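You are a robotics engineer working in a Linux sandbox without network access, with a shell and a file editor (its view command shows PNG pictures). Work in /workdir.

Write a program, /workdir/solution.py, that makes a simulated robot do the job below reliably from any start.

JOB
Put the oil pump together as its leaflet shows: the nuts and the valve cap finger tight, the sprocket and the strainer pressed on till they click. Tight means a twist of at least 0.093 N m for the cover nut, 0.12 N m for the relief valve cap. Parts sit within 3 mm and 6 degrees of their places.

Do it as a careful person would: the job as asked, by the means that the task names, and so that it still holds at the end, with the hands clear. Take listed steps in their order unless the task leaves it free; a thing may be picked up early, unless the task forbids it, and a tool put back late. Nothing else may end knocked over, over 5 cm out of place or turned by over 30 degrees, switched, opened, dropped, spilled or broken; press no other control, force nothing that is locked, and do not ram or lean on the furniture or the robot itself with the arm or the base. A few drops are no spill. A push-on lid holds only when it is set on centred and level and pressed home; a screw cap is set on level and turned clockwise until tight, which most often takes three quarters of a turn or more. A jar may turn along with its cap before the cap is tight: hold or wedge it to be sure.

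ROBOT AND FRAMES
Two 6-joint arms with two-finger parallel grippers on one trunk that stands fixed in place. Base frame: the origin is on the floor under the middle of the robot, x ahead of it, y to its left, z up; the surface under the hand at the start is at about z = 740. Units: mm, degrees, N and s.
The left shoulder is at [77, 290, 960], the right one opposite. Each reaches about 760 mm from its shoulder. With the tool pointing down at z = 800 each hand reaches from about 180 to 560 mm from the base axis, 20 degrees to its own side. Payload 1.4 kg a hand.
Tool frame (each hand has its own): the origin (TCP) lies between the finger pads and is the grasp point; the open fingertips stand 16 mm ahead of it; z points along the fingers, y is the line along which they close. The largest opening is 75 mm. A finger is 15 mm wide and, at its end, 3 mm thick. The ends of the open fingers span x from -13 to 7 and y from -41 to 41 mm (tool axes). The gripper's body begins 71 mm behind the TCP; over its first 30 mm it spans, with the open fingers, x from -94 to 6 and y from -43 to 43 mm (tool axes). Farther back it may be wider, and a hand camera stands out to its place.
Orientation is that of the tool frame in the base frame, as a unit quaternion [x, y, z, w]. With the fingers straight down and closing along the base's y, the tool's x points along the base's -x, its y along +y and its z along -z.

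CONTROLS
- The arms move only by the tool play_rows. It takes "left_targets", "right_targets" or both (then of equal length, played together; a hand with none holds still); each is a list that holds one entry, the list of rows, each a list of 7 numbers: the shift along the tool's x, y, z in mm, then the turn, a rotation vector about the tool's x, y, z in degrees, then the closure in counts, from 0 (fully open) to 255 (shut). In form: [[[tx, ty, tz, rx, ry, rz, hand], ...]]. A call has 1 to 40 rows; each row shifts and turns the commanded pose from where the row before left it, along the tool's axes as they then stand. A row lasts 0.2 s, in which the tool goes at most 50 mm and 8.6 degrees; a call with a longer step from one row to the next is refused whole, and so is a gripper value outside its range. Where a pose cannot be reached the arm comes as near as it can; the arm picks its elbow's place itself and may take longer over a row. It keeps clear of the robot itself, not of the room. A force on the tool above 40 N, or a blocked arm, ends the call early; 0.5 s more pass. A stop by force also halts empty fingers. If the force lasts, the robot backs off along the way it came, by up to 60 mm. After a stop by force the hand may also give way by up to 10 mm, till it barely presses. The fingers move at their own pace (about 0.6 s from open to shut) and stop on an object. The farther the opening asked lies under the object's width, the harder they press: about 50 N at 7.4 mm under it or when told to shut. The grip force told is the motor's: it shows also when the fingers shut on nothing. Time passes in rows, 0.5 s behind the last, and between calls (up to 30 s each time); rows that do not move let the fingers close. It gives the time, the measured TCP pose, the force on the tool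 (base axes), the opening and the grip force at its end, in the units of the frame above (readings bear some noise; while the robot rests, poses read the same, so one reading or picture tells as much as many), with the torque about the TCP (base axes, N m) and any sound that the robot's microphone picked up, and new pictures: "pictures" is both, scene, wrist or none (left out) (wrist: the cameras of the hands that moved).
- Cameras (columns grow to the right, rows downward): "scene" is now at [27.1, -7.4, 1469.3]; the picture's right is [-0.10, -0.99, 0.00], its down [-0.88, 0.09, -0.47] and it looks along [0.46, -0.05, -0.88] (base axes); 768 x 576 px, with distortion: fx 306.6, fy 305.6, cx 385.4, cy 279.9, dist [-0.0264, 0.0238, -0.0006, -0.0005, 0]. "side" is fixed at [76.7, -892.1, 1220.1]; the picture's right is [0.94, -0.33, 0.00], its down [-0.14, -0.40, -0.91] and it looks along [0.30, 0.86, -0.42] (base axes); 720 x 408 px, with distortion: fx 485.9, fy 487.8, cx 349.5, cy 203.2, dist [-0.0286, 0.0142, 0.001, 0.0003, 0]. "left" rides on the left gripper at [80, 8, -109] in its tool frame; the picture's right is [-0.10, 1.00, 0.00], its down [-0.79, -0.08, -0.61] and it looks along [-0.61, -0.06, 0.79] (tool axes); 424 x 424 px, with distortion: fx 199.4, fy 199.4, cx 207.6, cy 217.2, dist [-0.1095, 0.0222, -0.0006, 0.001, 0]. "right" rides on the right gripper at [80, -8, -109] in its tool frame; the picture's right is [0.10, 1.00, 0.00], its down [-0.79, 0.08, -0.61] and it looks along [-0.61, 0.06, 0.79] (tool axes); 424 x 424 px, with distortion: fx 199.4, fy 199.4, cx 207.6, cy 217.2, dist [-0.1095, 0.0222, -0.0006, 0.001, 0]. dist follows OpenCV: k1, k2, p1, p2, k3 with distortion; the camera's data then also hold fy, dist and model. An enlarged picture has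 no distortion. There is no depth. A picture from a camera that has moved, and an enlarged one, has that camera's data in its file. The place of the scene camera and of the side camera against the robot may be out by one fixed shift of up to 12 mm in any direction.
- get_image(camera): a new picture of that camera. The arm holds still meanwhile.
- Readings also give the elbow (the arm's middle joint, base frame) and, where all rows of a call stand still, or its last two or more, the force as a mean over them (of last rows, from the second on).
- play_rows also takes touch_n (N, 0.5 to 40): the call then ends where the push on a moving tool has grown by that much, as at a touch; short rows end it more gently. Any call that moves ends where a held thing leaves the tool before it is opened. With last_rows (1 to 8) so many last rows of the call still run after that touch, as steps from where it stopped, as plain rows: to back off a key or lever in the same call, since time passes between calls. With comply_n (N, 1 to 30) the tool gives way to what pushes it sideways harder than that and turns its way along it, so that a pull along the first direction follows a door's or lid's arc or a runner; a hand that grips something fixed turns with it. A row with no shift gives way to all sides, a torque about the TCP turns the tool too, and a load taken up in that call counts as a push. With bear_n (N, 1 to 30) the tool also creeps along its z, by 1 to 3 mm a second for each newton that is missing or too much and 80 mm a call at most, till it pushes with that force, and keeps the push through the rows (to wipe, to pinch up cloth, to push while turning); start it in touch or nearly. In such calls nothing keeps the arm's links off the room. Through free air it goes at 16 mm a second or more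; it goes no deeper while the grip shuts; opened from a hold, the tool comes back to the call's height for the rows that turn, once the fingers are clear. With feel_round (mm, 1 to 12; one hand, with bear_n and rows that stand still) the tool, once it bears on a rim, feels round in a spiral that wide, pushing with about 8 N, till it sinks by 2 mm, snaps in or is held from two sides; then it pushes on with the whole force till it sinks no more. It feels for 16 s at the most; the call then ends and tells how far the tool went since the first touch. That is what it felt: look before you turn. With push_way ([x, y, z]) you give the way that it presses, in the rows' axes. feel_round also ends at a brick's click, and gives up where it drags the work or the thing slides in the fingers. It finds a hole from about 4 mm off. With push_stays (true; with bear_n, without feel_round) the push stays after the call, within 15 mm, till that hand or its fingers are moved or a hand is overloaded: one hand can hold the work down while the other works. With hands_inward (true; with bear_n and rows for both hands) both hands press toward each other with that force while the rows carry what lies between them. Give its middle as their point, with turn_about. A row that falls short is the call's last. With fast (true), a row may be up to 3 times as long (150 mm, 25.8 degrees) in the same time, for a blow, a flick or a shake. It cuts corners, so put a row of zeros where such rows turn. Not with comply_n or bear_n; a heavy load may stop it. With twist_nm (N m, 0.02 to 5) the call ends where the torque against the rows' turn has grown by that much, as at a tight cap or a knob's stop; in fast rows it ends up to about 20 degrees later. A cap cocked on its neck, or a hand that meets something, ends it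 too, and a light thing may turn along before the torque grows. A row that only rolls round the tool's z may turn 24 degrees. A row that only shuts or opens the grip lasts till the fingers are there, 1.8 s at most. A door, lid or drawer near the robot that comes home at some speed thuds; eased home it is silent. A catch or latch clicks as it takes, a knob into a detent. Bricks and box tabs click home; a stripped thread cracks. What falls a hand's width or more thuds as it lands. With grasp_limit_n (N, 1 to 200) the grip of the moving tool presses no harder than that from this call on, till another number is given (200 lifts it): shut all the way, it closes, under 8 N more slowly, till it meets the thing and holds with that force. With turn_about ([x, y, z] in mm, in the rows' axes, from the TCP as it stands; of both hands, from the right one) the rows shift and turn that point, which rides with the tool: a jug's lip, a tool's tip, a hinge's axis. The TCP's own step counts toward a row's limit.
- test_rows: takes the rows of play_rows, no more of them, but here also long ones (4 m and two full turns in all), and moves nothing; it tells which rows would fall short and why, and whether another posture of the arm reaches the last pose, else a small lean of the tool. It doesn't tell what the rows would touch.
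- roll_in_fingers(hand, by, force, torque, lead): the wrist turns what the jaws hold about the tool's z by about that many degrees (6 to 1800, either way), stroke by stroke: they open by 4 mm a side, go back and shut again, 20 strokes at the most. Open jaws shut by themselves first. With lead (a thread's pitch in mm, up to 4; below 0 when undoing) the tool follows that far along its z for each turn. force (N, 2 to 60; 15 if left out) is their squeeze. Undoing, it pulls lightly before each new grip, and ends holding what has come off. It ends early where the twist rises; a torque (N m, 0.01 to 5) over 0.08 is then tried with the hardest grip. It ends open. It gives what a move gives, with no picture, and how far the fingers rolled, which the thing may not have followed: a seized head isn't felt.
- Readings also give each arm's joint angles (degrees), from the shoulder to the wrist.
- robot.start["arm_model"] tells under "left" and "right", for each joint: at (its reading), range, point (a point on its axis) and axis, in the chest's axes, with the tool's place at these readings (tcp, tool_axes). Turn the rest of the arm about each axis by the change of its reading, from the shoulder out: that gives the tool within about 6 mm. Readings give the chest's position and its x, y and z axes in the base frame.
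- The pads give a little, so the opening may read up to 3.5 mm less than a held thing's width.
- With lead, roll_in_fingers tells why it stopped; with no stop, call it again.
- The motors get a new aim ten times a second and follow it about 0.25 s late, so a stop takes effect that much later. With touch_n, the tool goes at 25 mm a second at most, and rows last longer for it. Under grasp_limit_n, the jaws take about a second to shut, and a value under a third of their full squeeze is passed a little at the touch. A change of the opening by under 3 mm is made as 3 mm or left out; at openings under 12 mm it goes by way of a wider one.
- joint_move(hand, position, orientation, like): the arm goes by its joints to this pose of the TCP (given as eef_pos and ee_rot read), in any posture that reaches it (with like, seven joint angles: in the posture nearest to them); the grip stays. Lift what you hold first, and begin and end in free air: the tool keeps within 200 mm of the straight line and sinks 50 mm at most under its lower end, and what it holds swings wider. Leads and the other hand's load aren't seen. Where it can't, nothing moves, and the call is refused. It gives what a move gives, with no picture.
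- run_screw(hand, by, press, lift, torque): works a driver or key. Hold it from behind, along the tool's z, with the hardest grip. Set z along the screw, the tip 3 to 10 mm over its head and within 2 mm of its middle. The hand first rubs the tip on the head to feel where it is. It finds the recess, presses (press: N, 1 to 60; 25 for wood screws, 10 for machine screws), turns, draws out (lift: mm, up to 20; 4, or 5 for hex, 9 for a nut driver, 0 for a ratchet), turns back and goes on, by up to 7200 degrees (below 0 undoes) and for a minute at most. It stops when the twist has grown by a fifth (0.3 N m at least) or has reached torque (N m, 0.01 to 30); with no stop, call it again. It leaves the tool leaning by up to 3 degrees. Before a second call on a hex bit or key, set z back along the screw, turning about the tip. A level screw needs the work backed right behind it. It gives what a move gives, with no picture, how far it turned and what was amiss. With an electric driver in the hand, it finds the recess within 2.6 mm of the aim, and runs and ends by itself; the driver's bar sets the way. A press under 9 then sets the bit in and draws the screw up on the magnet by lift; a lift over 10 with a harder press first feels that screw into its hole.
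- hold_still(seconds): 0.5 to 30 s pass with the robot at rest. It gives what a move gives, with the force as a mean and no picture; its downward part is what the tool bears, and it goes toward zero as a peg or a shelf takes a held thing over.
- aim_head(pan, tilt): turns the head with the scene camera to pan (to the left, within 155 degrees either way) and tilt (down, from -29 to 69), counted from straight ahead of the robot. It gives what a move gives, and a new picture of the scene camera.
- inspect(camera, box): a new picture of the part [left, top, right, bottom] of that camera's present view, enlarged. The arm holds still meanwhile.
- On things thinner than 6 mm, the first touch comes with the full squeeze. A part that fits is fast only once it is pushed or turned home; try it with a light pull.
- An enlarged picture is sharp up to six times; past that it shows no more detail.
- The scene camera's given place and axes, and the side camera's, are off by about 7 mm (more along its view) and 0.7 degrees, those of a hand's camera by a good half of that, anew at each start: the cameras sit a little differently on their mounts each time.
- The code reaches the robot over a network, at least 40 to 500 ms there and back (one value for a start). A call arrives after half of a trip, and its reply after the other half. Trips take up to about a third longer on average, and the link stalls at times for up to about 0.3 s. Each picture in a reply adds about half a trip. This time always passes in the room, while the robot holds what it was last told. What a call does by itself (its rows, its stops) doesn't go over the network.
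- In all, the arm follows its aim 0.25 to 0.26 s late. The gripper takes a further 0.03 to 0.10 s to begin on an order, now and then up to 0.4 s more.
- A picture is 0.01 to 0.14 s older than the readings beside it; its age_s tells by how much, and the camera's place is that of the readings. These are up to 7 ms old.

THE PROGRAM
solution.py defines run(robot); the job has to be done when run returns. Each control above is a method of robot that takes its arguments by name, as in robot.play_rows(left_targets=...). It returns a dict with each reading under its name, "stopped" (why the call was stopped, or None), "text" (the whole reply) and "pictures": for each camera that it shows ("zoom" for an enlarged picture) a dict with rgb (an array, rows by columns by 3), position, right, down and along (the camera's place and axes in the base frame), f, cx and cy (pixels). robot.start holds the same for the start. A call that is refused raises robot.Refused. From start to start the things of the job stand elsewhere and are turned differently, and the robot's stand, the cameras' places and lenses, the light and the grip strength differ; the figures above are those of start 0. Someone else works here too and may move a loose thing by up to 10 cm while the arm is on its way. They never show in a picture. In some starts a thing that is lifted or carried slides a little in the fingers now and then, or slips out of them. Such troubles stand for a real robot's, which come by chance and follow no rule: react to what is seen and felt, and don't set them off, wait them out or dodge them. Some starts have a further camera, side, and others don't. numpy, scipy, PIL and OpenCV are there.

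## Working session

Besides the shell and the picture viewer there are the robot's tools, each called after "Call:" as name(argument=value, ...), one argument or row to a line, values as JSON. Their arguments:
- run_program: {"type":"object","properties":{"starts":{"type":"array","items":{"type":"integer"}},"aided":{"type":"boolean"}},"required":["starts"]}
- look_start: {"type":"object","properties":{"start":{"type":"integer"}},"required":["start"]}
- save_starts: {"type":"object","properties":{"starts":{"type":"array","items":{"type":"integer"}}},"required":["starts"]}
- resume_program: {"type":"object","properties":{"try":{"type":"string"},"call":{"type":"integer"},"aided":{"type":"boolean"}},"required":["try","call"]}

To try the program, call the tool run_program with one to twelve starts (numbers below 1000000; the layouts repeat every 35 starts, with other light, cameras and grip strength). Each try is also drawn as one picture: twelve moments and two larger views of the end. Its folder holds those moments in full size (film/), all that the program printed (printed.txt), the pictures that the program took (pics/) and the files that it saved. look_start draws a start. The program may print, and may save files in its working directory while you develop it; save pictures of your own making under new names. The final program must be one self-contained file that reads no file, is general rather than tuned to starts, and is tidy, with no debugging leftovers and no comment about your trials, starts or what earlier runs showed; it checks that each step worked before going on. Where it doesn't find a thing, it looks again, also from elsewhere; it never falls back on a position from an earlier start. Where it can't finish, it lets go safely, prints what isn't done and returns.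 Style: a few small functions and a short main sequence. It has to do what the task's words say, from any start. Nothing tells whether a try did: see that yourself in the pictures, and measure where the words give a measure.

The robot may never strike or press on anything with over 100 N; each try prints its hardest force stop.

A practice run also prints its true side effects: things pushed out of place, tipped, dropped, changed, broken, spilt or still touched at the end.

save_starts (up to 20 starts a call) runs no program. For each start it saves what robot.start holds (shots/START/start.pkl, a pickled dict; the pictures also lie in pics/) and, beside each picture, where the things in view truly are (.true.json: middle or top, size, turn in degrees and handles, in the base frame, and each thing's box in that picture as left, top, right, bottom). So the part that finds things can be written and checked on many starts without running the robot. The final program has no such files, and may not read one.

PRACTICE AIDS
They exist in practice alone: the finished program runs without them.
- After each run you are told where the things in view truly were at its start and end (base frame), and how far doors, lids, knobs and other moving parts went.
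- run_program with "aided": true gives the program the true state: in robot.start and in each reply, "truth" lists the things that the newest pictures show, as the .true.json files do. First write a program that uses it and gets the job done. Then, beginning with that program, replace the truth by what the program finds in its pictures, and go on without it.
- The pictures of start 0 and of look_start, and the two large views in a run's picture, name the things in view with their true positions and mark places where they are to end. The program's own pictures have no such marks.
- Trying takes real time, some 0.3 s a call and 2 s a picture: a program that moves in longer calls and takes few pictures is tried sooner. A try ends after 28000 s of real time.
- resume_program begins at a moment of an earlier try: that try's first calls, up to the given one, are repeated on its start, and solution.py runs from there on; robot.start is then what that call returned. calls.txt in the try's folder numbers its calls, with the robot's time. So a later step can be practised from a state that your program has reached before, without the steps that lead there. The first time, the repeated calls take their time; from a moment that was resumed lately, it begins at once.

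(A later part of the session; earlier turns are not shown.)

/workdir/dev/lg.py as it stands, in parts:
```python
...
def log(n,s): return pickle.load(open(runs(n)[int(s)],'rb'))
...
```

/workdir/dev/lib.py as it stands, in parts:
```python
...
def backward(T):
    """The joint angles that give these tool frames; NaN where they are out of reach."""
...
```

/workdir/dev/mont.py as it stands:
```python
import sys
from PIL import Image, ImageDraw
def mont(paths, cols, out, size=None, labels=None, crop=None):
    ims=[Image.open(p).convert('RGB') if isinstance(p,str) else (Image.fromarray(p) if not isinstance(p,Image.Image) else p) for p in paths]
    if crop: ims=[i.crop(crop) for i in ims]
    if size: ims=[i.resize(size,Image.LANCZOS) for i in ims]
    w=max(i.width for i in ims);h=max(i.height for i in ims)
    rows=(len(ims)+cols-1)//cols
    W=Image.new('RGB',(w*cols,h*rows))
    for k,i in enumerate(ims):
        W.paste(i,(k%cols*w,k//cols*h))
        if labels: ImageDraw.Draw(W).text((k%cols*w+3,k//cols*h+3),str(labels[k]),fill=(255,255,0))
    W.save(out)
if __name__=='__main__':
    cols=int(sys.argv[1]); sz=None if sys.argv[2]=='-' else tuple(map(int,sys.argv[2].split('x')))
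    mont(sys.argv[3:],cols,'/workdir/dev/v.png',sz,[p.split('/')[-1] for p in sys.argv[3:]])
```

View /workdir/dev/v.png

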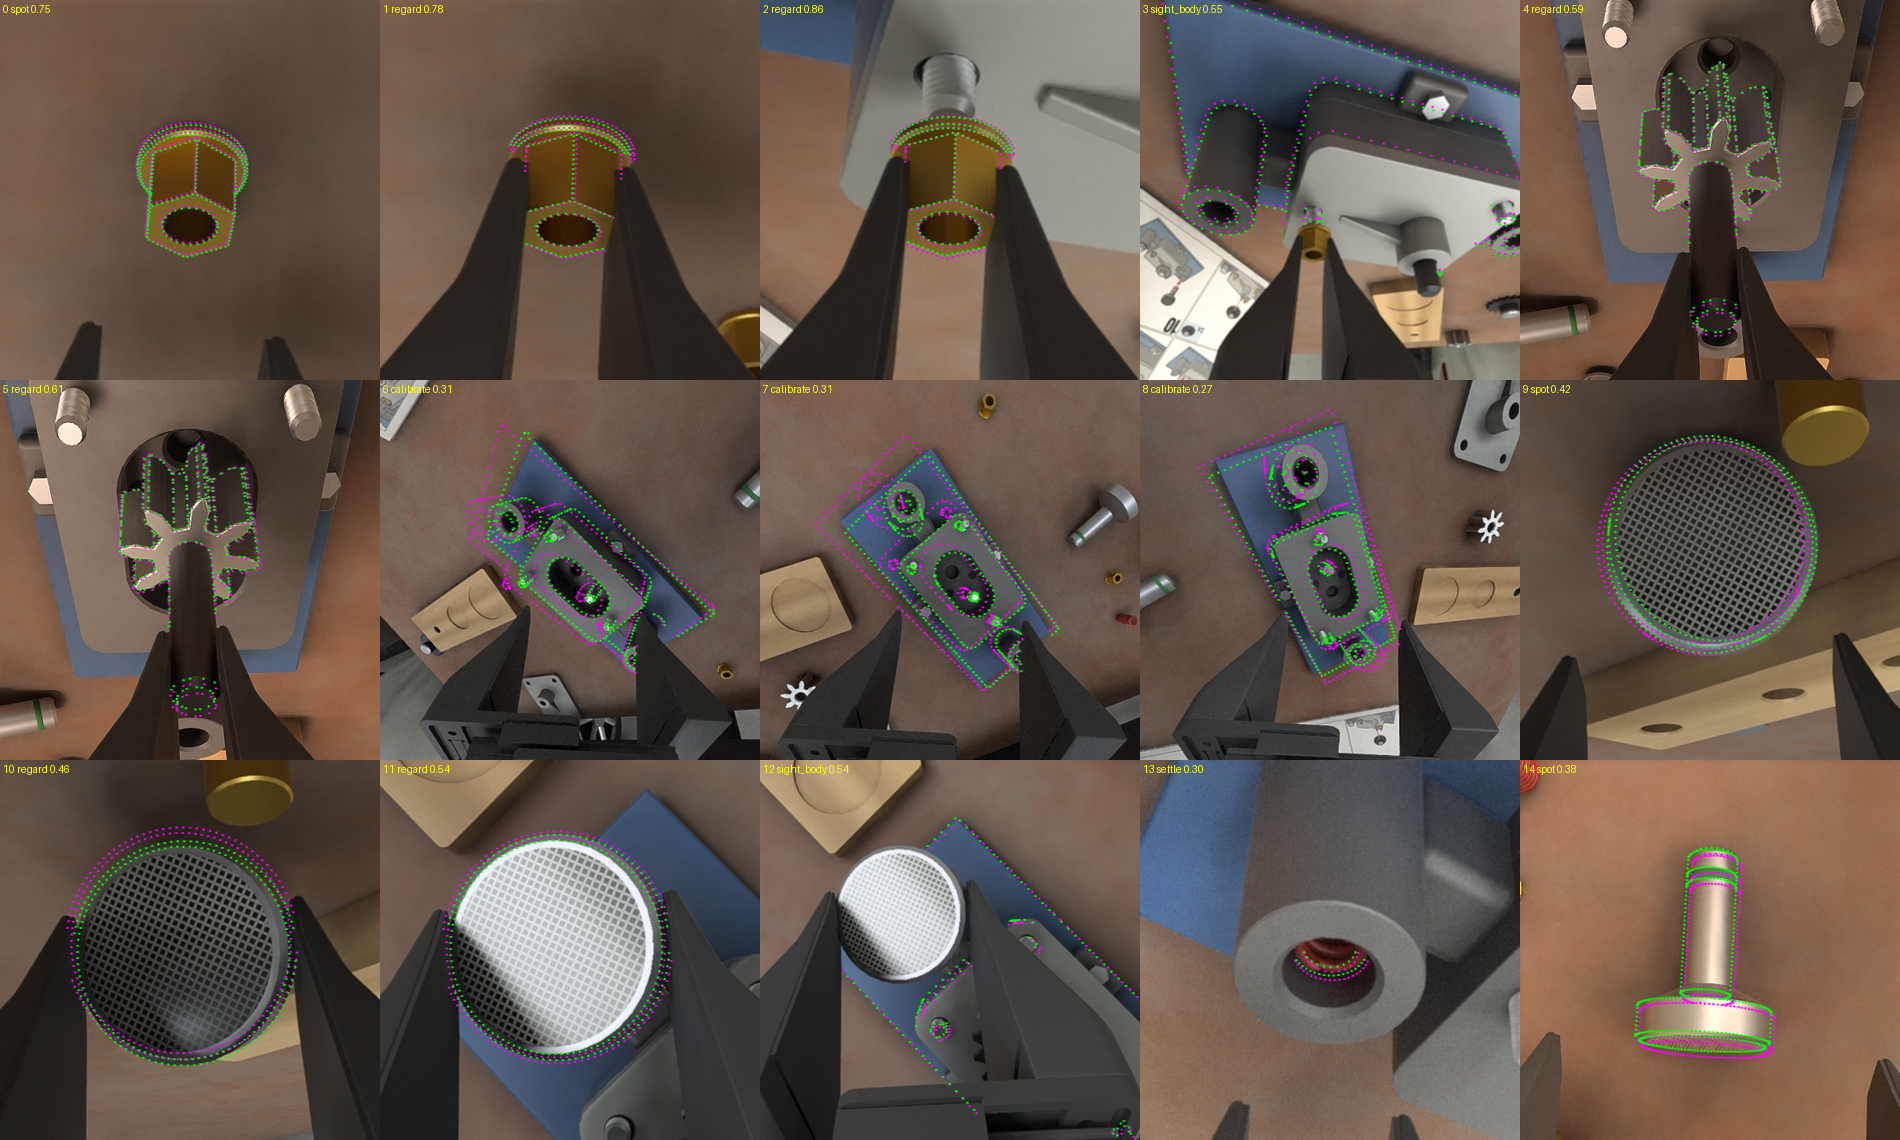

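```bash
cd /workdir/dev; export OPENBLAS_NUM_THREADS=1; cat > fric.py <<'E'
from lg import *
import matplotlib; matplotlib.use('Agg'); import matplotlib.pyplot as plt
fig,ax=plt.subplots(4,6,figsize=(19,11))
for r,(s,h) in enumerate(((19,'left'),(28,'right'),(32,'left'),(30,'right'))):
    L=[e for e in log(16,s) if e['tag']=='move' and e['hand']==h];X=[];ok=True
    for a,b in zip(L,L[1:]):
        if 'bear' in b['by']: ok=False
        if 'ease' in b['by']: ok=True
        if ok and 'aim' in b and not b['stopped'] and ('descend' in b['by'] or 'travel' in b['by']): X.append((b['q']-a['q'],backward(b['aim'])-b['q'],'travel' in b['by'],b['w']))
    dq,e,tr=np.array([x[0] for x in X]),np.array([x[1] for x in X]),np.array([x[2] for x in X])
    for j in range(6):
        ax[r,j].scatter(np.arcsinh(dq[:,j]*4),e[:,j],c=np.where(tr,'r','b'),s=9);ax[r,j].grid();ax[r,j].set_ylim(-1.2,1.2)
plt.tight_layout();plt.savefig('v.png',dpi=90)
E
python3 fric.py
```

```text
Traceback (most recent call last):
  File "/workdir/dev/fric.py", line 2, in <module>
    import matplotlib; matplotlib.use('Agg'); import matplotlib.pyplot as plt
    ^^^^^^^^^^^^^^^^^
ModuleNotFoundError: No module named 'matplotlib'
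```

```bash
cd /workdir; ls; ls src dev; wc -l src/*.py; cat src/10_geom.py src/20_shapes.py src/25_parts.py
```

```text
dev
pics
runs
shots
solution.py
src
start0
dev:
Gbody.pkl
ba0.py
base0.py
build.py
cal1.pkl
cal1.py
cal10.py
cal2.py
cal3.pkl
cal3.py
cal4.py
cal5.pkl
cal5.py
cal6.py
cal7.pkl
cal7.py
cal8.pkl
cal8.py
cal9.py
d_aid.py
d_collect.py
d_e1.py
d_e2.py
d_e3.py
d_fr.py
d_grip.py
d_log.py
ds.py
fing.pkl
free.py
fric.py
geo2.py
geo3.py
geo_body.py
georef.py
lay.py
lg.py
lib.py
mock.py
mont.py
mounts.pkl
parts.pkl
pick.py
raw1.py
s1.txt
s2.txt
says.py
showlog.py
stiff.py
study.py
study2.py
study3.py
t.py
v.png
v1.png
vis0.py

src:
10_geom.py
20_shapes.py
25_parts.py
30_view.py
40_arm.py
50_plan.py
60_calibrate.py
70_skills.py
   78 src/10_geom.py
  117 src/20_shapes.py
   75 src/25_parts.py
  157 src/30_view.py
  171 src/40_arm.py
  155 src/50_plan.py
   68 src/60_calibrate.py
  303 src/70_skills.py
 1124 total
"""Puts the oil pump together in the order of its leaflet.

Every part is found by fitting the edges of its model to camera pictures.  The arms are
calibrated on the pump body first; each grasp and each insertion is then aligned by the
hand's own camera, and checked afterwards.  Units: mm, degrees, N.  Poses are 4x4 frames.
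"""
from dataclasses import dataclass
from functools import cache
from itertools import product

import cv2
import numpy as np
from numpy.linalg import inv, norm
from scipy.optimize import least_squares
from scipy.spatial.transform import Rotation

TABLE_Z = 740.0
UP = np.array([0.0, 0.0, 1.0])


class Trouble(Exception):
    """A step did not work out; the message says which and how."""


# ---------------------------------------------------------------- frames

def frame(p=(0, 0, 0), turn=(0, 0, 0)):
    """A frame from a place and a rotation vector or matrix."""
    T = np.eye(4)
    T[:3, 3] = p
    T[:3, :3] = turn if np.ndim(turn) == 2 else cv2.Rodrigues(np.radians(np.array(turn, float)))[0]
    return T


def spin(axis, angle):
    """Frames that turn about axis 0, 1 or 2; angle may be an array."""
    a = np.radians(angle)
    T = np.tile(np.eye(4), np.shape(a) + (1, 1))
    i, j = (axis + 1) % 3, (axis + 2) % 3
    T[..., i, i] = T[..., j, j] = np.cos(a)
    T[..., j, i] = np.sin(a)
    T[..., i, j] = -np.sin(a)
    return T


def apply(T, points):
    return np.asarray(points, float) @ T[:3, :3].T + T[:3, 3]


def twist(T):
    """The shift and the rotation vector of a frame, as six numbers."""
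    return np.r_[T[:3, 3], Rotation.from_matrix(T[:3, :3]).as_rotvec(degrees=True)]


def raised(T, height):
    return frame((0, 0, height)) @ T


def turned_about(T, point, turn):
    return frame(point, turn) @ frame(-np.asarray(point)) @ T


def yaw_of(T):
    return np.degrees(np.arctan2(T[1, 0], T[0, 0]))


def tilt_of(T):
    return np.degrees(np.arccos(np.clip(T[2, 2], -1, 1)))


def wrap(angle, period=360):
    return (angle + period / 2) % period - period / 2


def unit(v):
    return v / norm(v, axis=-1, keepdims=True)


# ---------------------------------------------------------------- shapes

def disc(r, x=0, y=0, n=24):
    a = np.arange(n) * 2 * np.pi / n
    return np.c_[x + r * np.cos(a), y + r * np.sin(a)]


def hexagon(across):
    return disc(across / np.sqrt(3), n=6)


def box(x0, x1, y0, y1):
    return np.array([(x1, y1), (x0, y1), (x0, y0), (x1, y0)], float)


def oblong(length, width, r, n=6):
    centres = box(r - length / 2, length / 2 - r, r - width / 2, width / 2 - r)
    quarters = [np.radians(np.linspace(0, 90, n) + 90 * k) for k in range(4)]
    return np.vstack([c + r * np.c_[np.cos(a), np.sin(a)] for c, a in zip(centres, quarters)])


def toothed(count, flank):
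    """A wheel's outline; flank lists (radius, half width) from a tooth's root to its tip."""
    tooth = np.array([(r, -w) for r, w in flank] + flank[::-1])
    return np.vstack([tooth @ spin(2, 360 * k / count)[:2, :2].T for k in range(count)])


@dataclass
class Prism:
    """An outline with holes between two heights.  top, foot and mouth give the chamfers
    at the outline's ends and the holes' upper ends; None leaves that edge out."""
    z0: float
    z1: float
    outline: np.ndarray
    top: float = 0
    foot: float = 0
    holes: tuple = ()
    mouth: float = 0

    def __post_init__(self):
        loops = [self.outline] + [hole[::-1] for hole in self.holes]
        self.loops = [loop[norm(loop - np.roll(loop, 1, 0), axis=1) > 0.05] for loop in loops]
        self.sides = np.vstack([np.c_[loop, np.roll(loop, -1, 0) - loop] for loop in self.loops])

    def blocks(self, points, eye):
        """Which of the points this prism hides from the eye."""
        ray = eye - points
        ends = (np.array([[self.z0 + 0.05], [self.z1 - 0.05]]) - points[:, 2]) / (ray[:, 2] + 1e-9)
        near, far = np.maximum(ends.min(0), 0), np.minimum(ends.max(0), 1)
        k = np.flatnonzero(near < far)
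        x, y, dx, dy = self.sides.T
        x, y, rx, ry = x - points[k, :1], y - points[k, 1:2], ray[k, :1], ray[k, 1:2]
        det = rx * dy - ry * dx + 1e-12
        along_side, along_ray = (x * ry - y * rx) / det, (x * dy - y * dx) / det
        crossed = (along_side >= 0) & (along_side < 1)
        before = (crossed & (along_ray < near[k, None])).sum(1)
        hidden = np.zeros(len(points), bool)
        hidden[k] = (before % 2 == 1) | ((crossed & (along_ray < far[k, None])).sum(1) > before)
        return hidden

    def edges(self):
        """Yields start, end, the step off the solid, both faces' normals, and whether the edge is smooth."""
        for k, loop in enumerate(self.loops):
            top, foot = (self.mouth, None if self.foot is None else 0) if k else (self.top, self.foot)
            loop = np.c_[loop, np.zeros(len(loop))]
            normal = np.cross(unit(np.roll(loop, -1, 0) - loop), UP)
            before = np.roll(normal, 1, 0)
            bend = (normal * before).sum(1)
            mitre = (normal + before) / (1 + bend[:, None])
            for z, chamfer, way in ((self.z1, top, UP), (self.z0, foot, -UP)):
                if chamfer is not None:
                    ring = loop - mitre * chamfer + z * UP
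                    for a, b, n in zip(ring, np.roll(ring, -1, 0), normal):
                        yield a, b, n * (chamfer + 0.1), way, n + way * (chamfer > 0), False
                if chamfer:
                    ring = loop + z * UP - way * chamfer
                    for a, b, n in zip(ring, np.roll(ring, -1, 0), normal):
                        yield a, b, n * 0.1 + way * chamfer, n, n + way, False
            for p, m, n0, n1, smooth in zip(loop, mitre, before, normal, bend > 0.6):
                yield p + (self.z0 + (foot or 0)) * UP, p + (self.z1 - (top or 0)) * UP, m * 0.1, n0, n1, smooth


def blocked(prisms, T, points, eye):
    """Which points are hidden from the eye by prisms that stand at T."""
    points, eye = apply(inv(T), points), apply(inv(T), eye)
    return np.any([prism.blocks(points, eye) for prism in prisms], axis=0)


class Shape:
    """Prisms and loose wires, with points spread along their edges."""

    def __init__(self, prisms=(), wires=(), step=1.5):
        self.prisms = list(prisms)
        edges = [edge for prism in prisms for edge in prism.edges()]
        edges += [(a, b, *np.zeros((3, 3)), False) for wire in wires for a, b in zip(wire, wire[1:])]
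        start, end, off, *faces, smooth = (np.array(column) for column in zip(*edges))
        counts = np.maximum(1, np.round(norm(end - start, axis=1) / step)).astype(int)
        edge = np.repeat(np.arange(len(edges)), counts)
        part = np.concatenate([(np.arange(n) + 0.5) / n for n in counts])
        self.points = start[edge] + part[:, None] * (end - start)[edge]
        self.tangents, self.off, self.smooth = unit(end - start)[edge], off[edge], smooth[edge]
        self.faces = np.array(faces)[:, edge]
        self.middle = (self.points.min(0) + self.points.max(0)) / 2
        self.size = 2 * norm(self.points - self.middle, axis=1).max()

    def seen(self, T, eye, most=None):
        """Indices of the edge points that show from the eye when the shape stands at T."""
        eye = apply(inv(T), eye)
        facing = ((eye - self.points) * self.faces).sum(2)
        k = np.flatnonzero((facing.max(0) >= 0) & ~(self.smooth & (facing.min(0) > 0)))
        if most and len(k) > most:
            k = k[np.linspace(0, len(k) - 1, most).astype(int)]
        for prism in self.prisms:
            k = k[~prism.blocks(self.points[k] + self.off[k], eye)]
        return k


# ---------------------------------------------------------------- the pump and its parts

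STUDS = ((47, 0), (-46, 30), (-46, -30))
DRIVE_X, IDLER_X, VALVE_X, SOCKET_X = -16, 16, 94, -92
FLOOR_Z, DECK_Z, STUD_Z, VALVE_Z, SOCKET_Z = 26.3, 51.0, 68.2, 72.0, 52.0
CASING = oblong(116, 84, 10)
TEETH = toothed(8, [(10.35, 2.2), (15.8, 2.6), (19.65, 0.9)])


@dataclass(eq=False)
class Kind:
    """A kind of thing.  Its shape repeats every period degrees about z (0: round).  The fingers
    close on grip = (x, z, width), at multiples of flats degrees (0: anywhere), with squeeze N."""
    name: str
    shape: Shape
    period: float = 360
    grip: tuple = None
    flats: float = 0
    squeeze: float = 200

    def variants(self, T, count=6):
        """The frame, turned about its z in steps that cover the shape's period."""
        return list(T @ spin(2, np.arange(count) * self.period / count)) if 0 < self.period < 180 else [T]


BODY = Kind("pump body", Shape([
    Prism(0, 11.2, box(-124.85, 124.85, -59.85, 59.85), foot=None),
    Prism(11.2, FLOOR_Z, CASING, top=None),
    Prism(FLOOR_Z, DECK_Z, CASING, foot=None, holes=[oblong(73, 41, 20.5, 9)]),
    Prism(FLOOR_Z, 51.3, disc(4.7, IDLER_X, n=16), top=0.8),
    Prism(11.2, VALVE_Z, disc(16.9, VALVE_X, n=32), holes=[disc(8.2, VALVE_X)], mouth=1.55),
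    Prism(11.2, SOCKET_Z, disc(16.9, SOCKET_X, n=32), holes=[disc(9.2, SOCKET_X)], mouth=1.55),
    *(Prism(DECK_Z, STUD_Z, disc(3.9, *stud, n=16), top=0.8, foot=None) for stud in STUDS)], step=2))
DRIVE = Kind("drive gear", Shape([
    Prism(0, 10, disc(6), top=None, foot=1.3), Prism(10, 34.8, TEETH),
    Prism(34.8, 83.2, disc(6), top=1.5)]), 45, (0, 65, 12))
IDLER = Kind("idler gear", Shape([Prism(0, 25, TEETH, holes=[disc(5.4)], mouth=1.15)]), 45, (0, 13, 39.5), 45)
COVER = Kind("cover", Shape([
    Prism(1.7, 7.9, CASING, holes=[disc(4.75, *stud) for stud in STUDS]),
    Prism(7.9, 30, disc(13.95, DRIVE_X), holes=[disc(6.5, DRIVE_X)])], step=2), 360, (DRIVE_X, 19, 27.6))
NUT = Kind("nut", Shape([
    Prism(0.2, 1.8, disc(8.85), top=0.4),
    Prism(1.8, 12.8, hexagon(13), holes=[disc(4.3)])], step=0.8), 60, (0, 4.5, 13), 60)
PLUNGER = Kind("plunger", Shape([Prism(0, 22, disc(8), top=0.55, foot=2)], step=0.8), 0, (0, 12.5, 16))
SPRING = Kind("spring", Shape([Prism(1, 27, disc(7), holes=[disc(4.9)])], step=1), 0, (0, 16, 14), squeeze=15)
CAP = Kind("valve cap", Shape([
    Prism(0, 6.5, disc(7.8), top=None, foot=1), Prism(6.5, 8.55, disc(13.6)),
    Prism(8.55, 19.5, hexagon(22), top=1.05)], step=1), 60, (0, 11.5, 24.5), 60)
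SPROCKET = Kind("sprocket", Shape([
    Prism(0.2, 5.1, toothed(18, [(22.65, 2.9), (27, 0.78)])),
    Prism(5.1, 19.8, disc(12), top=1.95)]), 20, (0, 8, 24))
STRAINER = Kind("strainer", Shape([
    Prism(0, 7.2, disc(9), foot=1.1), Prism(7.2, 11, disc(9), foot=None),
    Prism(11, 50, disc(9), foot=None), Prism(55.8, 68.2, disc(24.2, n=36), top=1.45)]), 0, (0, 56, 48))
GEAR_BOARD = Kind("gear board", Shape([Prism(0, 18, oblong(224, 80, 3, 3))], step=4), 180)
VALVE_BOARD = Kind("valve board", Shape([Prism(0, 24, oblong(230, 64, 3, 3))], step=4), 180)
LEAFLET = Kind("leaflet", Shape([Prism(0, 13.25 * k, box(9.65 * (k - 11), 97, -212, 212)) for k in range(1, 21)], step=99))


@dataclass(eq=False)
class Thing:
    kind: Kind
    pose: np.ndarray
    fitted: bool = False
    held: np.ndarray = None

    @property
    def middle(self):
        return apply(self.pose, self.kind.shape.middle)

    @property
    def solid(self):
        return self.kind.shape.prisms, self.pose
```

```bash
cd /workdir; cat src/30_view.py src/40_arm.py
```

```text
# ---------------------------------------------------------------- pictures

class View:
    """A picture, its camera's frame and the solids, as (prisms, frame), that stand in the way."""

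    def __init__(self, picture, camera=None, screens=()):
        self.rgb = picture["rgb"]
        axes = np.c_[picture["right"], picture["down"], picture["along"]]
        given = frame(picture["position"], Rotation.from_matrix(axes).as_matrix())
        self.camera = given if camera is None else camera
        self.focal = np.array([picture["f"], picture.get("fy", picture["f"])])
        self.centre = np.array([picture["cx"], picture["cy"]])
        self.dist = picture.get("dist")
        self.extent = np.array(self.rgb.shape[1::-1])
        self.screens = list(screens)
        level = cv2.GaussianBlur(self.rgb.astype(np.float32), (0, 0), 0.8)
        self.light = cv2.GaussianBlur(level, (0, 0), 2) + 20
        self.slope = [cv2.Sobel(level, cv2.CV_32F, *order) / 8 for order in ((1, 0), (0, 1))]
        self.maps = {}

    @property
    def eye(self):
        return self.camera[:3, 3]

    def pixels(self, points):
        local = (np.asarray(points) - self.eye) @ self.camera[:3, :3]
        flat = local[..., :2] / np.maximum(local[..., 2:], 1)
        if self.dist is not None:
            square = np.minimum((flat ** 2).sum(-1, keepdims=True), 3)
            flat = flat * (1 + self.dist[0] * square + self.dist[1] * square ** 2)
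        return flat * self.focal + self.centre

    def rays(self, pixels):
        flat = bent = (np.asarray(pixels) - self.centre) / self.focal
        for _ in range(0 if self.dist is None else 6):
            square = (flat ** 2).sum(-1, keepdims=True)
            flat = bent / (1 + self.dist[0] * square + self.dist[1] * square ** 2)
        return unit(np.concatenate([flat, np.ones_like(flat[..., :1])], -1) @ self.camera[:3, :3].T)

    def on_level(self, pixels, z):
        rays = self.rays(pixels)
        return self.eye + rays * (z - self.eye[2]) / np.minimum(rays[..., 2:], -1e-3)

    def scale(self, point):
        """Pixels per millimetre at a point."""
        return self.focal[0] / max((point - self.eye) @ self.camera[:3, 2], 1)

    def inside(self, pixels, border=3):
        return ((pixels >= border) & (pixels < self.extent - border)).all(-1)

    def depths(self, T, reach, count):
        """The frame, moved toward and away from the camera by up to reach mm."""
        return [frame(unit(T[:3, 3] - self.eye) * shift) @ T for shift in np.linspace(-reach, reach, count)]

    def trace(self, shape, T, most=900):
        """The shape's edge points in sight: their model places, pixels and normals in the picture."""
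        k = shape.seen(T, self.eye, most)
        points = apply(T, shape.points[k])
        pixels = self.pixels(points)
        shown = self.inside(pixels)
        for prisms, stand in self.screens:
            shown[shown] = ~blocked(prisms, stand, points[shown], self.eye)
        k, points, pixels = k[shown], points[shown], pixels[shown]
        along = self.pixels(points + 0.1 * shape.tangents[k] @ T[:3, :3].T) - pixels
        return shape.points[k], pixels, unit(along[:, ::-1] * (1, -1) + 1e-12)

    def edges_near(self, pixels, normals, reach):
        """For each pixel, the offset along its normal to the likeliest edge, and that edge's strength."""
        steps = np.arange(-np.ceil(2 * reach) - 1, np.ceil(2 * reach) + 2) / 2
        lines = (pixels[:, None] + steps[:, None] * normals[:, None]).astype(np.float32)
        light = cv2.remap(self.light, lines, None, cv2.INTER_NEAREST, borderMode=cv2.BORDER_REPLICATE)
        gx, gy = (cv2.remap(slope, lines, None, cv2.INTER_CUBIC) / light.mean(1, keepdims=True) for slope in self.slope)
        nx, ny = normals.T.astype(np.float32)[:, :, None, None]
        across, along = norm(gx * nx + gy * ny, axis=2), norm(gx * ny - gy * nx, axis=2)
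        left, mid, right = across[:, :-2], across[:, 1:-1], across[:, 2:]
        strength = edginess(mid, along[:, 1:-1]) * ((mid >= left) & (mid > right))
        best = np.arange(len(pixels)), (strength / (1 + (1.5 * steps[1:-1] / reach) ** 2)).argmax(1)
        bulge = np.minimum(left[best] - 2 * mid[best] + right[best], -1e-9)
        return steps[1:-1][best[1]] + np.clip((left[best] - right[best]) / bulge / 4, -0.5, 0.5), strength[best]

    def edge_maps(self, shrink):
        """Widened edge strength for eight directions, at a reduced size."""
        if shrink not in self.maps:
            gx, gy = (cv2.resize(slope / self.light, None, fx=1 / shrink, fy=1 / shrink, interpolation=cv2.INTER_AREA)
                      * np.float32(np.sqrt(shrink)) for slope in self.slope)
            parts = [norm(gx * np.float32(np.cos(a)) + gy * np.float32(np.sin(a)), axis=2)
                     for a in np.arange(8) * np.pi / 8]
            maps = [edginess(parts[k], parts[(k + 4) % 8]) for k in range(8)]
            self.maps[shrink] = [cv2.GaussianBlur(cv2.dilate(m, np.ones((2, 2))), (0, 0), 0.8) for m in maps]
        return self.maps[shrink]

    def slide(self, shape, T, reach, level=True):
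        """Slides the shape over the picture by up to reach mm to where it meets the most edges.
        Returns (score, frame); it keeps its height if level, else it swings about the camera."""
        middle = apply(T, shape.middle)
        scale = self.scale(middle)
        shrink = int(np.clip(round(min(scale * shape.size / 45, 4)), 1, 4))
        _, pixels, normals = self.trace(shape, T, 220)
        if len(pixels) < 12:
            return 0.0, T
        maps, r = self.edge_maps(shrink), int(reach * scale / shrink) + 1
        height, width = maps[0].shape
        votes = np.zeros((2 * r + 1, 2 * r + 1), np.float32)
        ways = np.round(np.arctan2(normals[:, 1], normals[:, 0]) * 8 / np.pi).astype(int) % 8
        for (x, y), way in zip(((pixels + 0.5) / shrink + 0.5).astype(int).tolist(), ways.tolist()):
            x0, x1, y0, y1 = max(x - r, 0), min(x + r + 1, width), max(y - r, 0), min(y + r + 1, height)
            votes[y0 - y + r:y1 - y + r, x0 - x + r:x1 - x + r] += maps[way][y0:y1, x0:x1]
        shift = (np.array(np.unravel_index(votes.argmax(), votes.shape))[::-1] - r) * shrink
        target = self.pixels(middle) + shift
        ray = self.rays(target)
        if level and ray[2] < -0.35:
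            T = frame(self.on_level(target, middle[2]) - middle) @ T
        else:
            T = turned_about(T, self.eye, np.degrees(np.cross(unit(middle - self.eye), ray)))
        return float(votes.max() / len(pixels)), T

    def fit(self, shape, T, slack, axes=np.eye(3), reach=5.0, prior=None):
        """Draws the shape's edges onto the picture's.  slack is how far the shape may stray from
        the prior (or T) along and about the axes.  Returns (share of edges found, frame)."""
        prior = T if prior is None else prior
        pivot = frame(apply(prior, shape.middle), axes)
        stray = twist(inv(pivot) @ T @ inv(prior) @ pivot)
        stiffness = 1 / np.square(slack)
        score = 0.0
        for reach in np.maximum(reach * np.array([1, 0.8, 0.6, 0.45, 0.35, 0.25, 0]), 1.5):
            model, pixels, normals = self.trace(shape, T)
            if len(model) < 12:
                return 0.0, T
            offsets, strength = self.edges_near(pixels, normals, reach)

            def misses(x):
                moved = pivot @ frame(x[:3], x[3:]) @ inv(pivot) @ prior
                return ((self.pixels(apply(moved, model)) - pixels) * normals).sum(1) - offsets

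            miss = misses(stray)
            slopes = np.stack([misses(stray + 0.01 * e) - miss for e in np.eye(6)], 1) / 0.01
            for _ in range(3):
                weight = strength / (1 + (miss / (0.4 * reach)) ** 2) ** 1.5 * min(1, 150 / len(miss))
                weighted = slopes.T * weight / (reach / 2) ** 2
                step = -np.linalg.solve(weighted @ slopes + np.diag(stiffness), weighted @ miss + stiffness * stray)
                stray, miss = stray + step, miss + slopes @ step
            T = pivot @ frame(stray[:3], stray[3:]) @ inv(pivot) @ prior
            score = float(np.mean(strength * (abs(miss) < 1)))
        return score, T

    def locate(self, shape, guesses, reach, slack, axes=np.eye(3), level=True, keep=3):
        """The best fit, as (score, frame), that grows out of one of the guessed frames."""
        slid = sorted((self.slide(shape, T, reach, level) for T in guesses), key=lambda found: -found[0])
        return max((self.fit(shape, T, slack, axes) for _, T in slid[:keep]), key=lambda found: found[0])


def edginess(across, along):
    """Edge strength, 0 to 1, from the picture's slope across an edge and along it."""
    strength = np.maximum(across - 1.5 * along, 0)
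    return strength / (strength + 0.02)


# ---------------------------------------------------------------- arms

LINKS = [(2, (20, 0, 0)), (1, (0, 0, 264)), (1, (-60, 0, 245)), (1, (0, 0, 74)), (0, (0, 0, 0)), (2, (44, 0, 166.3))]
LOWEST, HIGHEST = np.array([-140, -80, 28, -86, -84, -114]), np.array([140, 112, 168, 86, 84, 114])
OPEN = 75
PINCH = np.array([0, 0, 10.0])
FINGER = np.array([(-52, -75, 22), (-20, -31, 9), (2, -15.5, 4.5), (15, -4.5, 3)])
PADS = Shape(wires=[np.array(wire) * (1, side, 1) for side in (1, -1) for wire in (
    [(6.1, 37.5, 14.6), (-4.7, 37.5, 14.6), (-15.5, 37.5, 3.3), (-29.8, 37.5, -18.7)],
    [(6.4, 39.9, 14.1), (8.1, 42.6, -8.7)])], step=0.7)


def forward(q):
    """The tool's frame, from the arm's foot, at these joint angles."""
    T = np.eye(4)
    for angle, (axis, link) in zip(np.moveaxis(np.asarray(q, float), -1, 0), LINKS):
        T = T @ spin(axis, angle) @ frame(link)
    return T


def backward(T):
    """The joint angles that give these tool frames; NaN where they are out of reach."""
    wrist = T[..., :3, 3] - T[..., :3, :3] @ LINKS[5][1]
    yaw = np.degrees(np.arctan2(wrist[..., 1], wrist[..., 0]))
    M = spin(2, -yaw) @ T
    pitch = np.arctan2(M[..., 0, 2], M[..., 2, 2]) % (2 * np.pi)
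    sway, roll = -np.arcsin(M[..., 1, 2].clip(-1, 1)), np.arctan2(M[..., 1, 0], M[..., 1, 1])
    x = np.hypot(wrist[..., 0], wrist[..., 1]) - 20 - 74 * np.sin(pitch)
    z = wrist[..., 2] - 74 * np.cos(pitch)
    upper, fore = 264, np.hypot(60, 245)
    cosine = (x * x + z * z - upper ** 2 - fore ** 2) / (2 * upper * fore)
    bend = np.arccos(np.where(abs(cosine) <= 1, cosine, np.nan))
    shoulder = np.arctan2(x, z) - np.arctan2(fore * np.sin(bend), upper + fore * np.cos(bend))
    elbow = bend + np.arctan2(60, 245)
    return np.stack([yaw, *np.degrees([shoulder, elbow, pitch - shoulder - elbow, sway, roll])], -1)


def leeway(q):
    """How many degrees the joints keep from their limits; negative or NaN beyond them."""
    return np.minimum(q - LOWEST, HIGHEST - q).min(-1)


def finger_section(z):
    """How far back a finger reaches and how thick it is at this z of the tool frame."""
    return np.interp(z, FINGER[:, 0], FINGER[:, 1]), np.interp(z, FINGER[:, 0], FINGER[:, 2])


def fingers(width):
    """The fingers at an opening, as prisms in the tool frame."""
    levels = (-52, -30, -15, -4, 4, 10, 16)
    return [Prism(z0, z1, box(back, 7.5, *sorted((side * width / 2, side * (width / 2 + thick)))))
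            for z0, z1 in zip(levels, levels[1:]) for back, thick in [finger_section(z0)] for side in (1, -1)]


@cache
def finger_points(width):
    return np.array([(x, side * (width / 2 + y), z) for z in (15, 12, 9, 5, 1, -4, -10, -17, -25, -34, -43, -52)
                     for back, thick in [finger_section(z)] for x in np.linspace(back, 7, 2 + int((7 - back) / 6))
                     for y in (0, thick) for side in (1, -1)])


def block_points(x0, x1, half, z0, z1):
    axes = [np.linspace(a, b, 2 + int((b - a) / 22)) for a, b in ((x0, x1), (-half, half), (z0, z1))]
    return np.array([p for p in product(*axes) if p[0] in (x0, x1) or abs(p[1]) == half or p[2] == z1])


PALM = np.vstack([block_points(-96, 8, 48, -100, -62), block_points(-90, -5, 42, -240, -110),
                  block_points(66, 96, 20, -135, -100), block_points(10, 50, 12, -155, -125)])


def eased(corners):
    """The tool's frames, a row apart, on a way through joint angles that slows down at each of them."""
    path = []
    for a, b in zip(corners, corners[1:]):
        fine = forward(np.linspace(a, b, 9))
        steps = np.array([twist(inv(A) @ B) for A, B in zip(fine, fine[1:])])
        count = int(np.ceil(8 * 1.25 * max(norm(steps[:, :3], axis=1).max() / 40, norm(steps[:, 3:], axis=1).max() / 8)))
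        u = np.linspace(0, 1, count + 1)[1:, None]
        path.extend(forward(a + (b - a) * (u + u * u * (3 - 2 * u)) / 2))
    return path


class Arm:
    """One arm.  Its pose is where the tool truly is: the readings, corrected by calibration."""

    def __init__(self, robot, name):
        self.robot, self.name, self.side = robot, name, 1 if name == "left" else -1
        self.lens = robot.start["pictures"][name]
        self.stand = self.foot = frame((60, 300 * self.side, 960))
        axes = np.c_[(-0.0976 * self.side, 0.9952, 0), (-0.787, -0.0772 * self.side, -0.612),
                     (-0.609, -0.0597 * self.side, 0.791)]
        self.mount = self.bracket = frame((80.1, 7.85 * self.side, -109.2), Rotation.from_matrix(axes).as_matrix())
        self.offsets, self.magnify, self.closure = np.zeros(6), 1.0, 0
        self.parking = np.array([40.0 * self.side, -22, 112, 86, 0, 0])
        self.note(robot.start)
        self.aim = forward(self.q)

    def note(self, reply):
        turn = Rotation.from_quat(reply[f"{self.name}_ee_rot"]).as_matrix()
        self.q = backward(inv(self.stand) @ frame(reply[f"{self.name}_eef_pos"], turn))
        self.width, self.stopped = reply[f"{self.name}_grip_width"], reply["stopped"]

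    def tool(self, q):
        return self.foot @ forward(q + self.offsets)

    def solve(self, T):
        return backward(inv(self.foot) @ T) - self.offsets

    @property
    def pose(self):
        return self.tool(self.q)

    def play(self, frames=(), rest=1, **options):
        """Takes the commanded pose through frames, given from the arm's stand, a row each."""
        if not np.isfinite(frames).all():
            raise Trouble(f"the {self.name} arm cannot reach that far")
        frames = [self.aim, *frames]
        rows = [twist(inv(a) @ b) for a, b in zip(frames, frames[1:])] + [np.zeros(6)] * rest
        for first in range(0, len(rows), 40):
            targets = [[*map(float, row), self.closure] for row in rows[first:first + 40]]
            self.note(self.robot.play_rows(**{f"{self.name}_targets": [targets]}, **options))
            if self.stopped:
                break
        self.aim = forward(self.q) if self.stopped or "bear_n" in options else frames[-1]

    def slide(self, T, step=8.0, **options):
        """Moves the command by the way from where the tool is to a pose, which also makes up for friction."""
        want, now = forward(self.solve(T)), forward(self.q)
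        if not np.isfinite(want).all():
            raise Trouble(f"the {self.name} arm cannot reach that far")
        shift = apply(want, PINCH) - apply(now, PINCH)
        turn = twist(want @ inv(now))[3:]
        turn *= norm(turn) > 0.7
        count = 2 + int(max(norm(shift) / step, norm(turn) / 5))
        self.play([frame(u * shift) @ turned_about(self.aim, apply(self.aim, PINCH), u * turn)
                   for u in np.arange(1, count + 1) / count], **options)

    def sink(self, depth, step=3.0, **options):
        self.slide(raised(self.pose, -depth), step, **options)

    def descend(self, T, heights):
        """Lowers the tool over a pose by stations; each makes up for what the one before missed."""
        for height in heights:
            self.slide(raised(T, height))

    def bear(self, force, frames=(), rest=3, **options):
        """Pushes straight down."""
        self.play(frames, rest, bear_n=force, push_way=[*map(float, -self.pose[2, :3])], **options)

    def ease(self):
        """Ends any push: the arm is sent to where it is."""
        T = self.stand @ forward(self.q)
        self.note(self.robot.joint_move(hand=self.name, position=T[:3, 3].tolist(),
                                        orientation=Rotation.from_matrix(T[:3, :3]).as_quat().tolist()))
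        self.aim = inv(self.stand) @ T

    def open_to(self, width, **options):
        self.closure = int(np.clip(round(255 * (1 - width / OPEN)), 0, 255))
        self.play(**options)

    def look(self, point, span, screens=()):
        """An enlarged view from the hand's camera that covers span mm about a point."""
        wide = View(self.lens, self.pose @ self.mount)
        half = np.clip(span * wide.scale(point), 71, wide.extent.min() - 2) / 2
        centre = np.clip(wide.pixels(point), half + 0.5, wide.extent - half - 0.5)
        picture = self.robot.inspect(camera=self.name, box=[*map(float, np.r_[centre - half, centre + half])])
        view = View(picture["pictures"]["zoom"], wide.camera, [(fingers(self.width), self.pose), *screens])
        view.focal *= self.magnify
        return view
```

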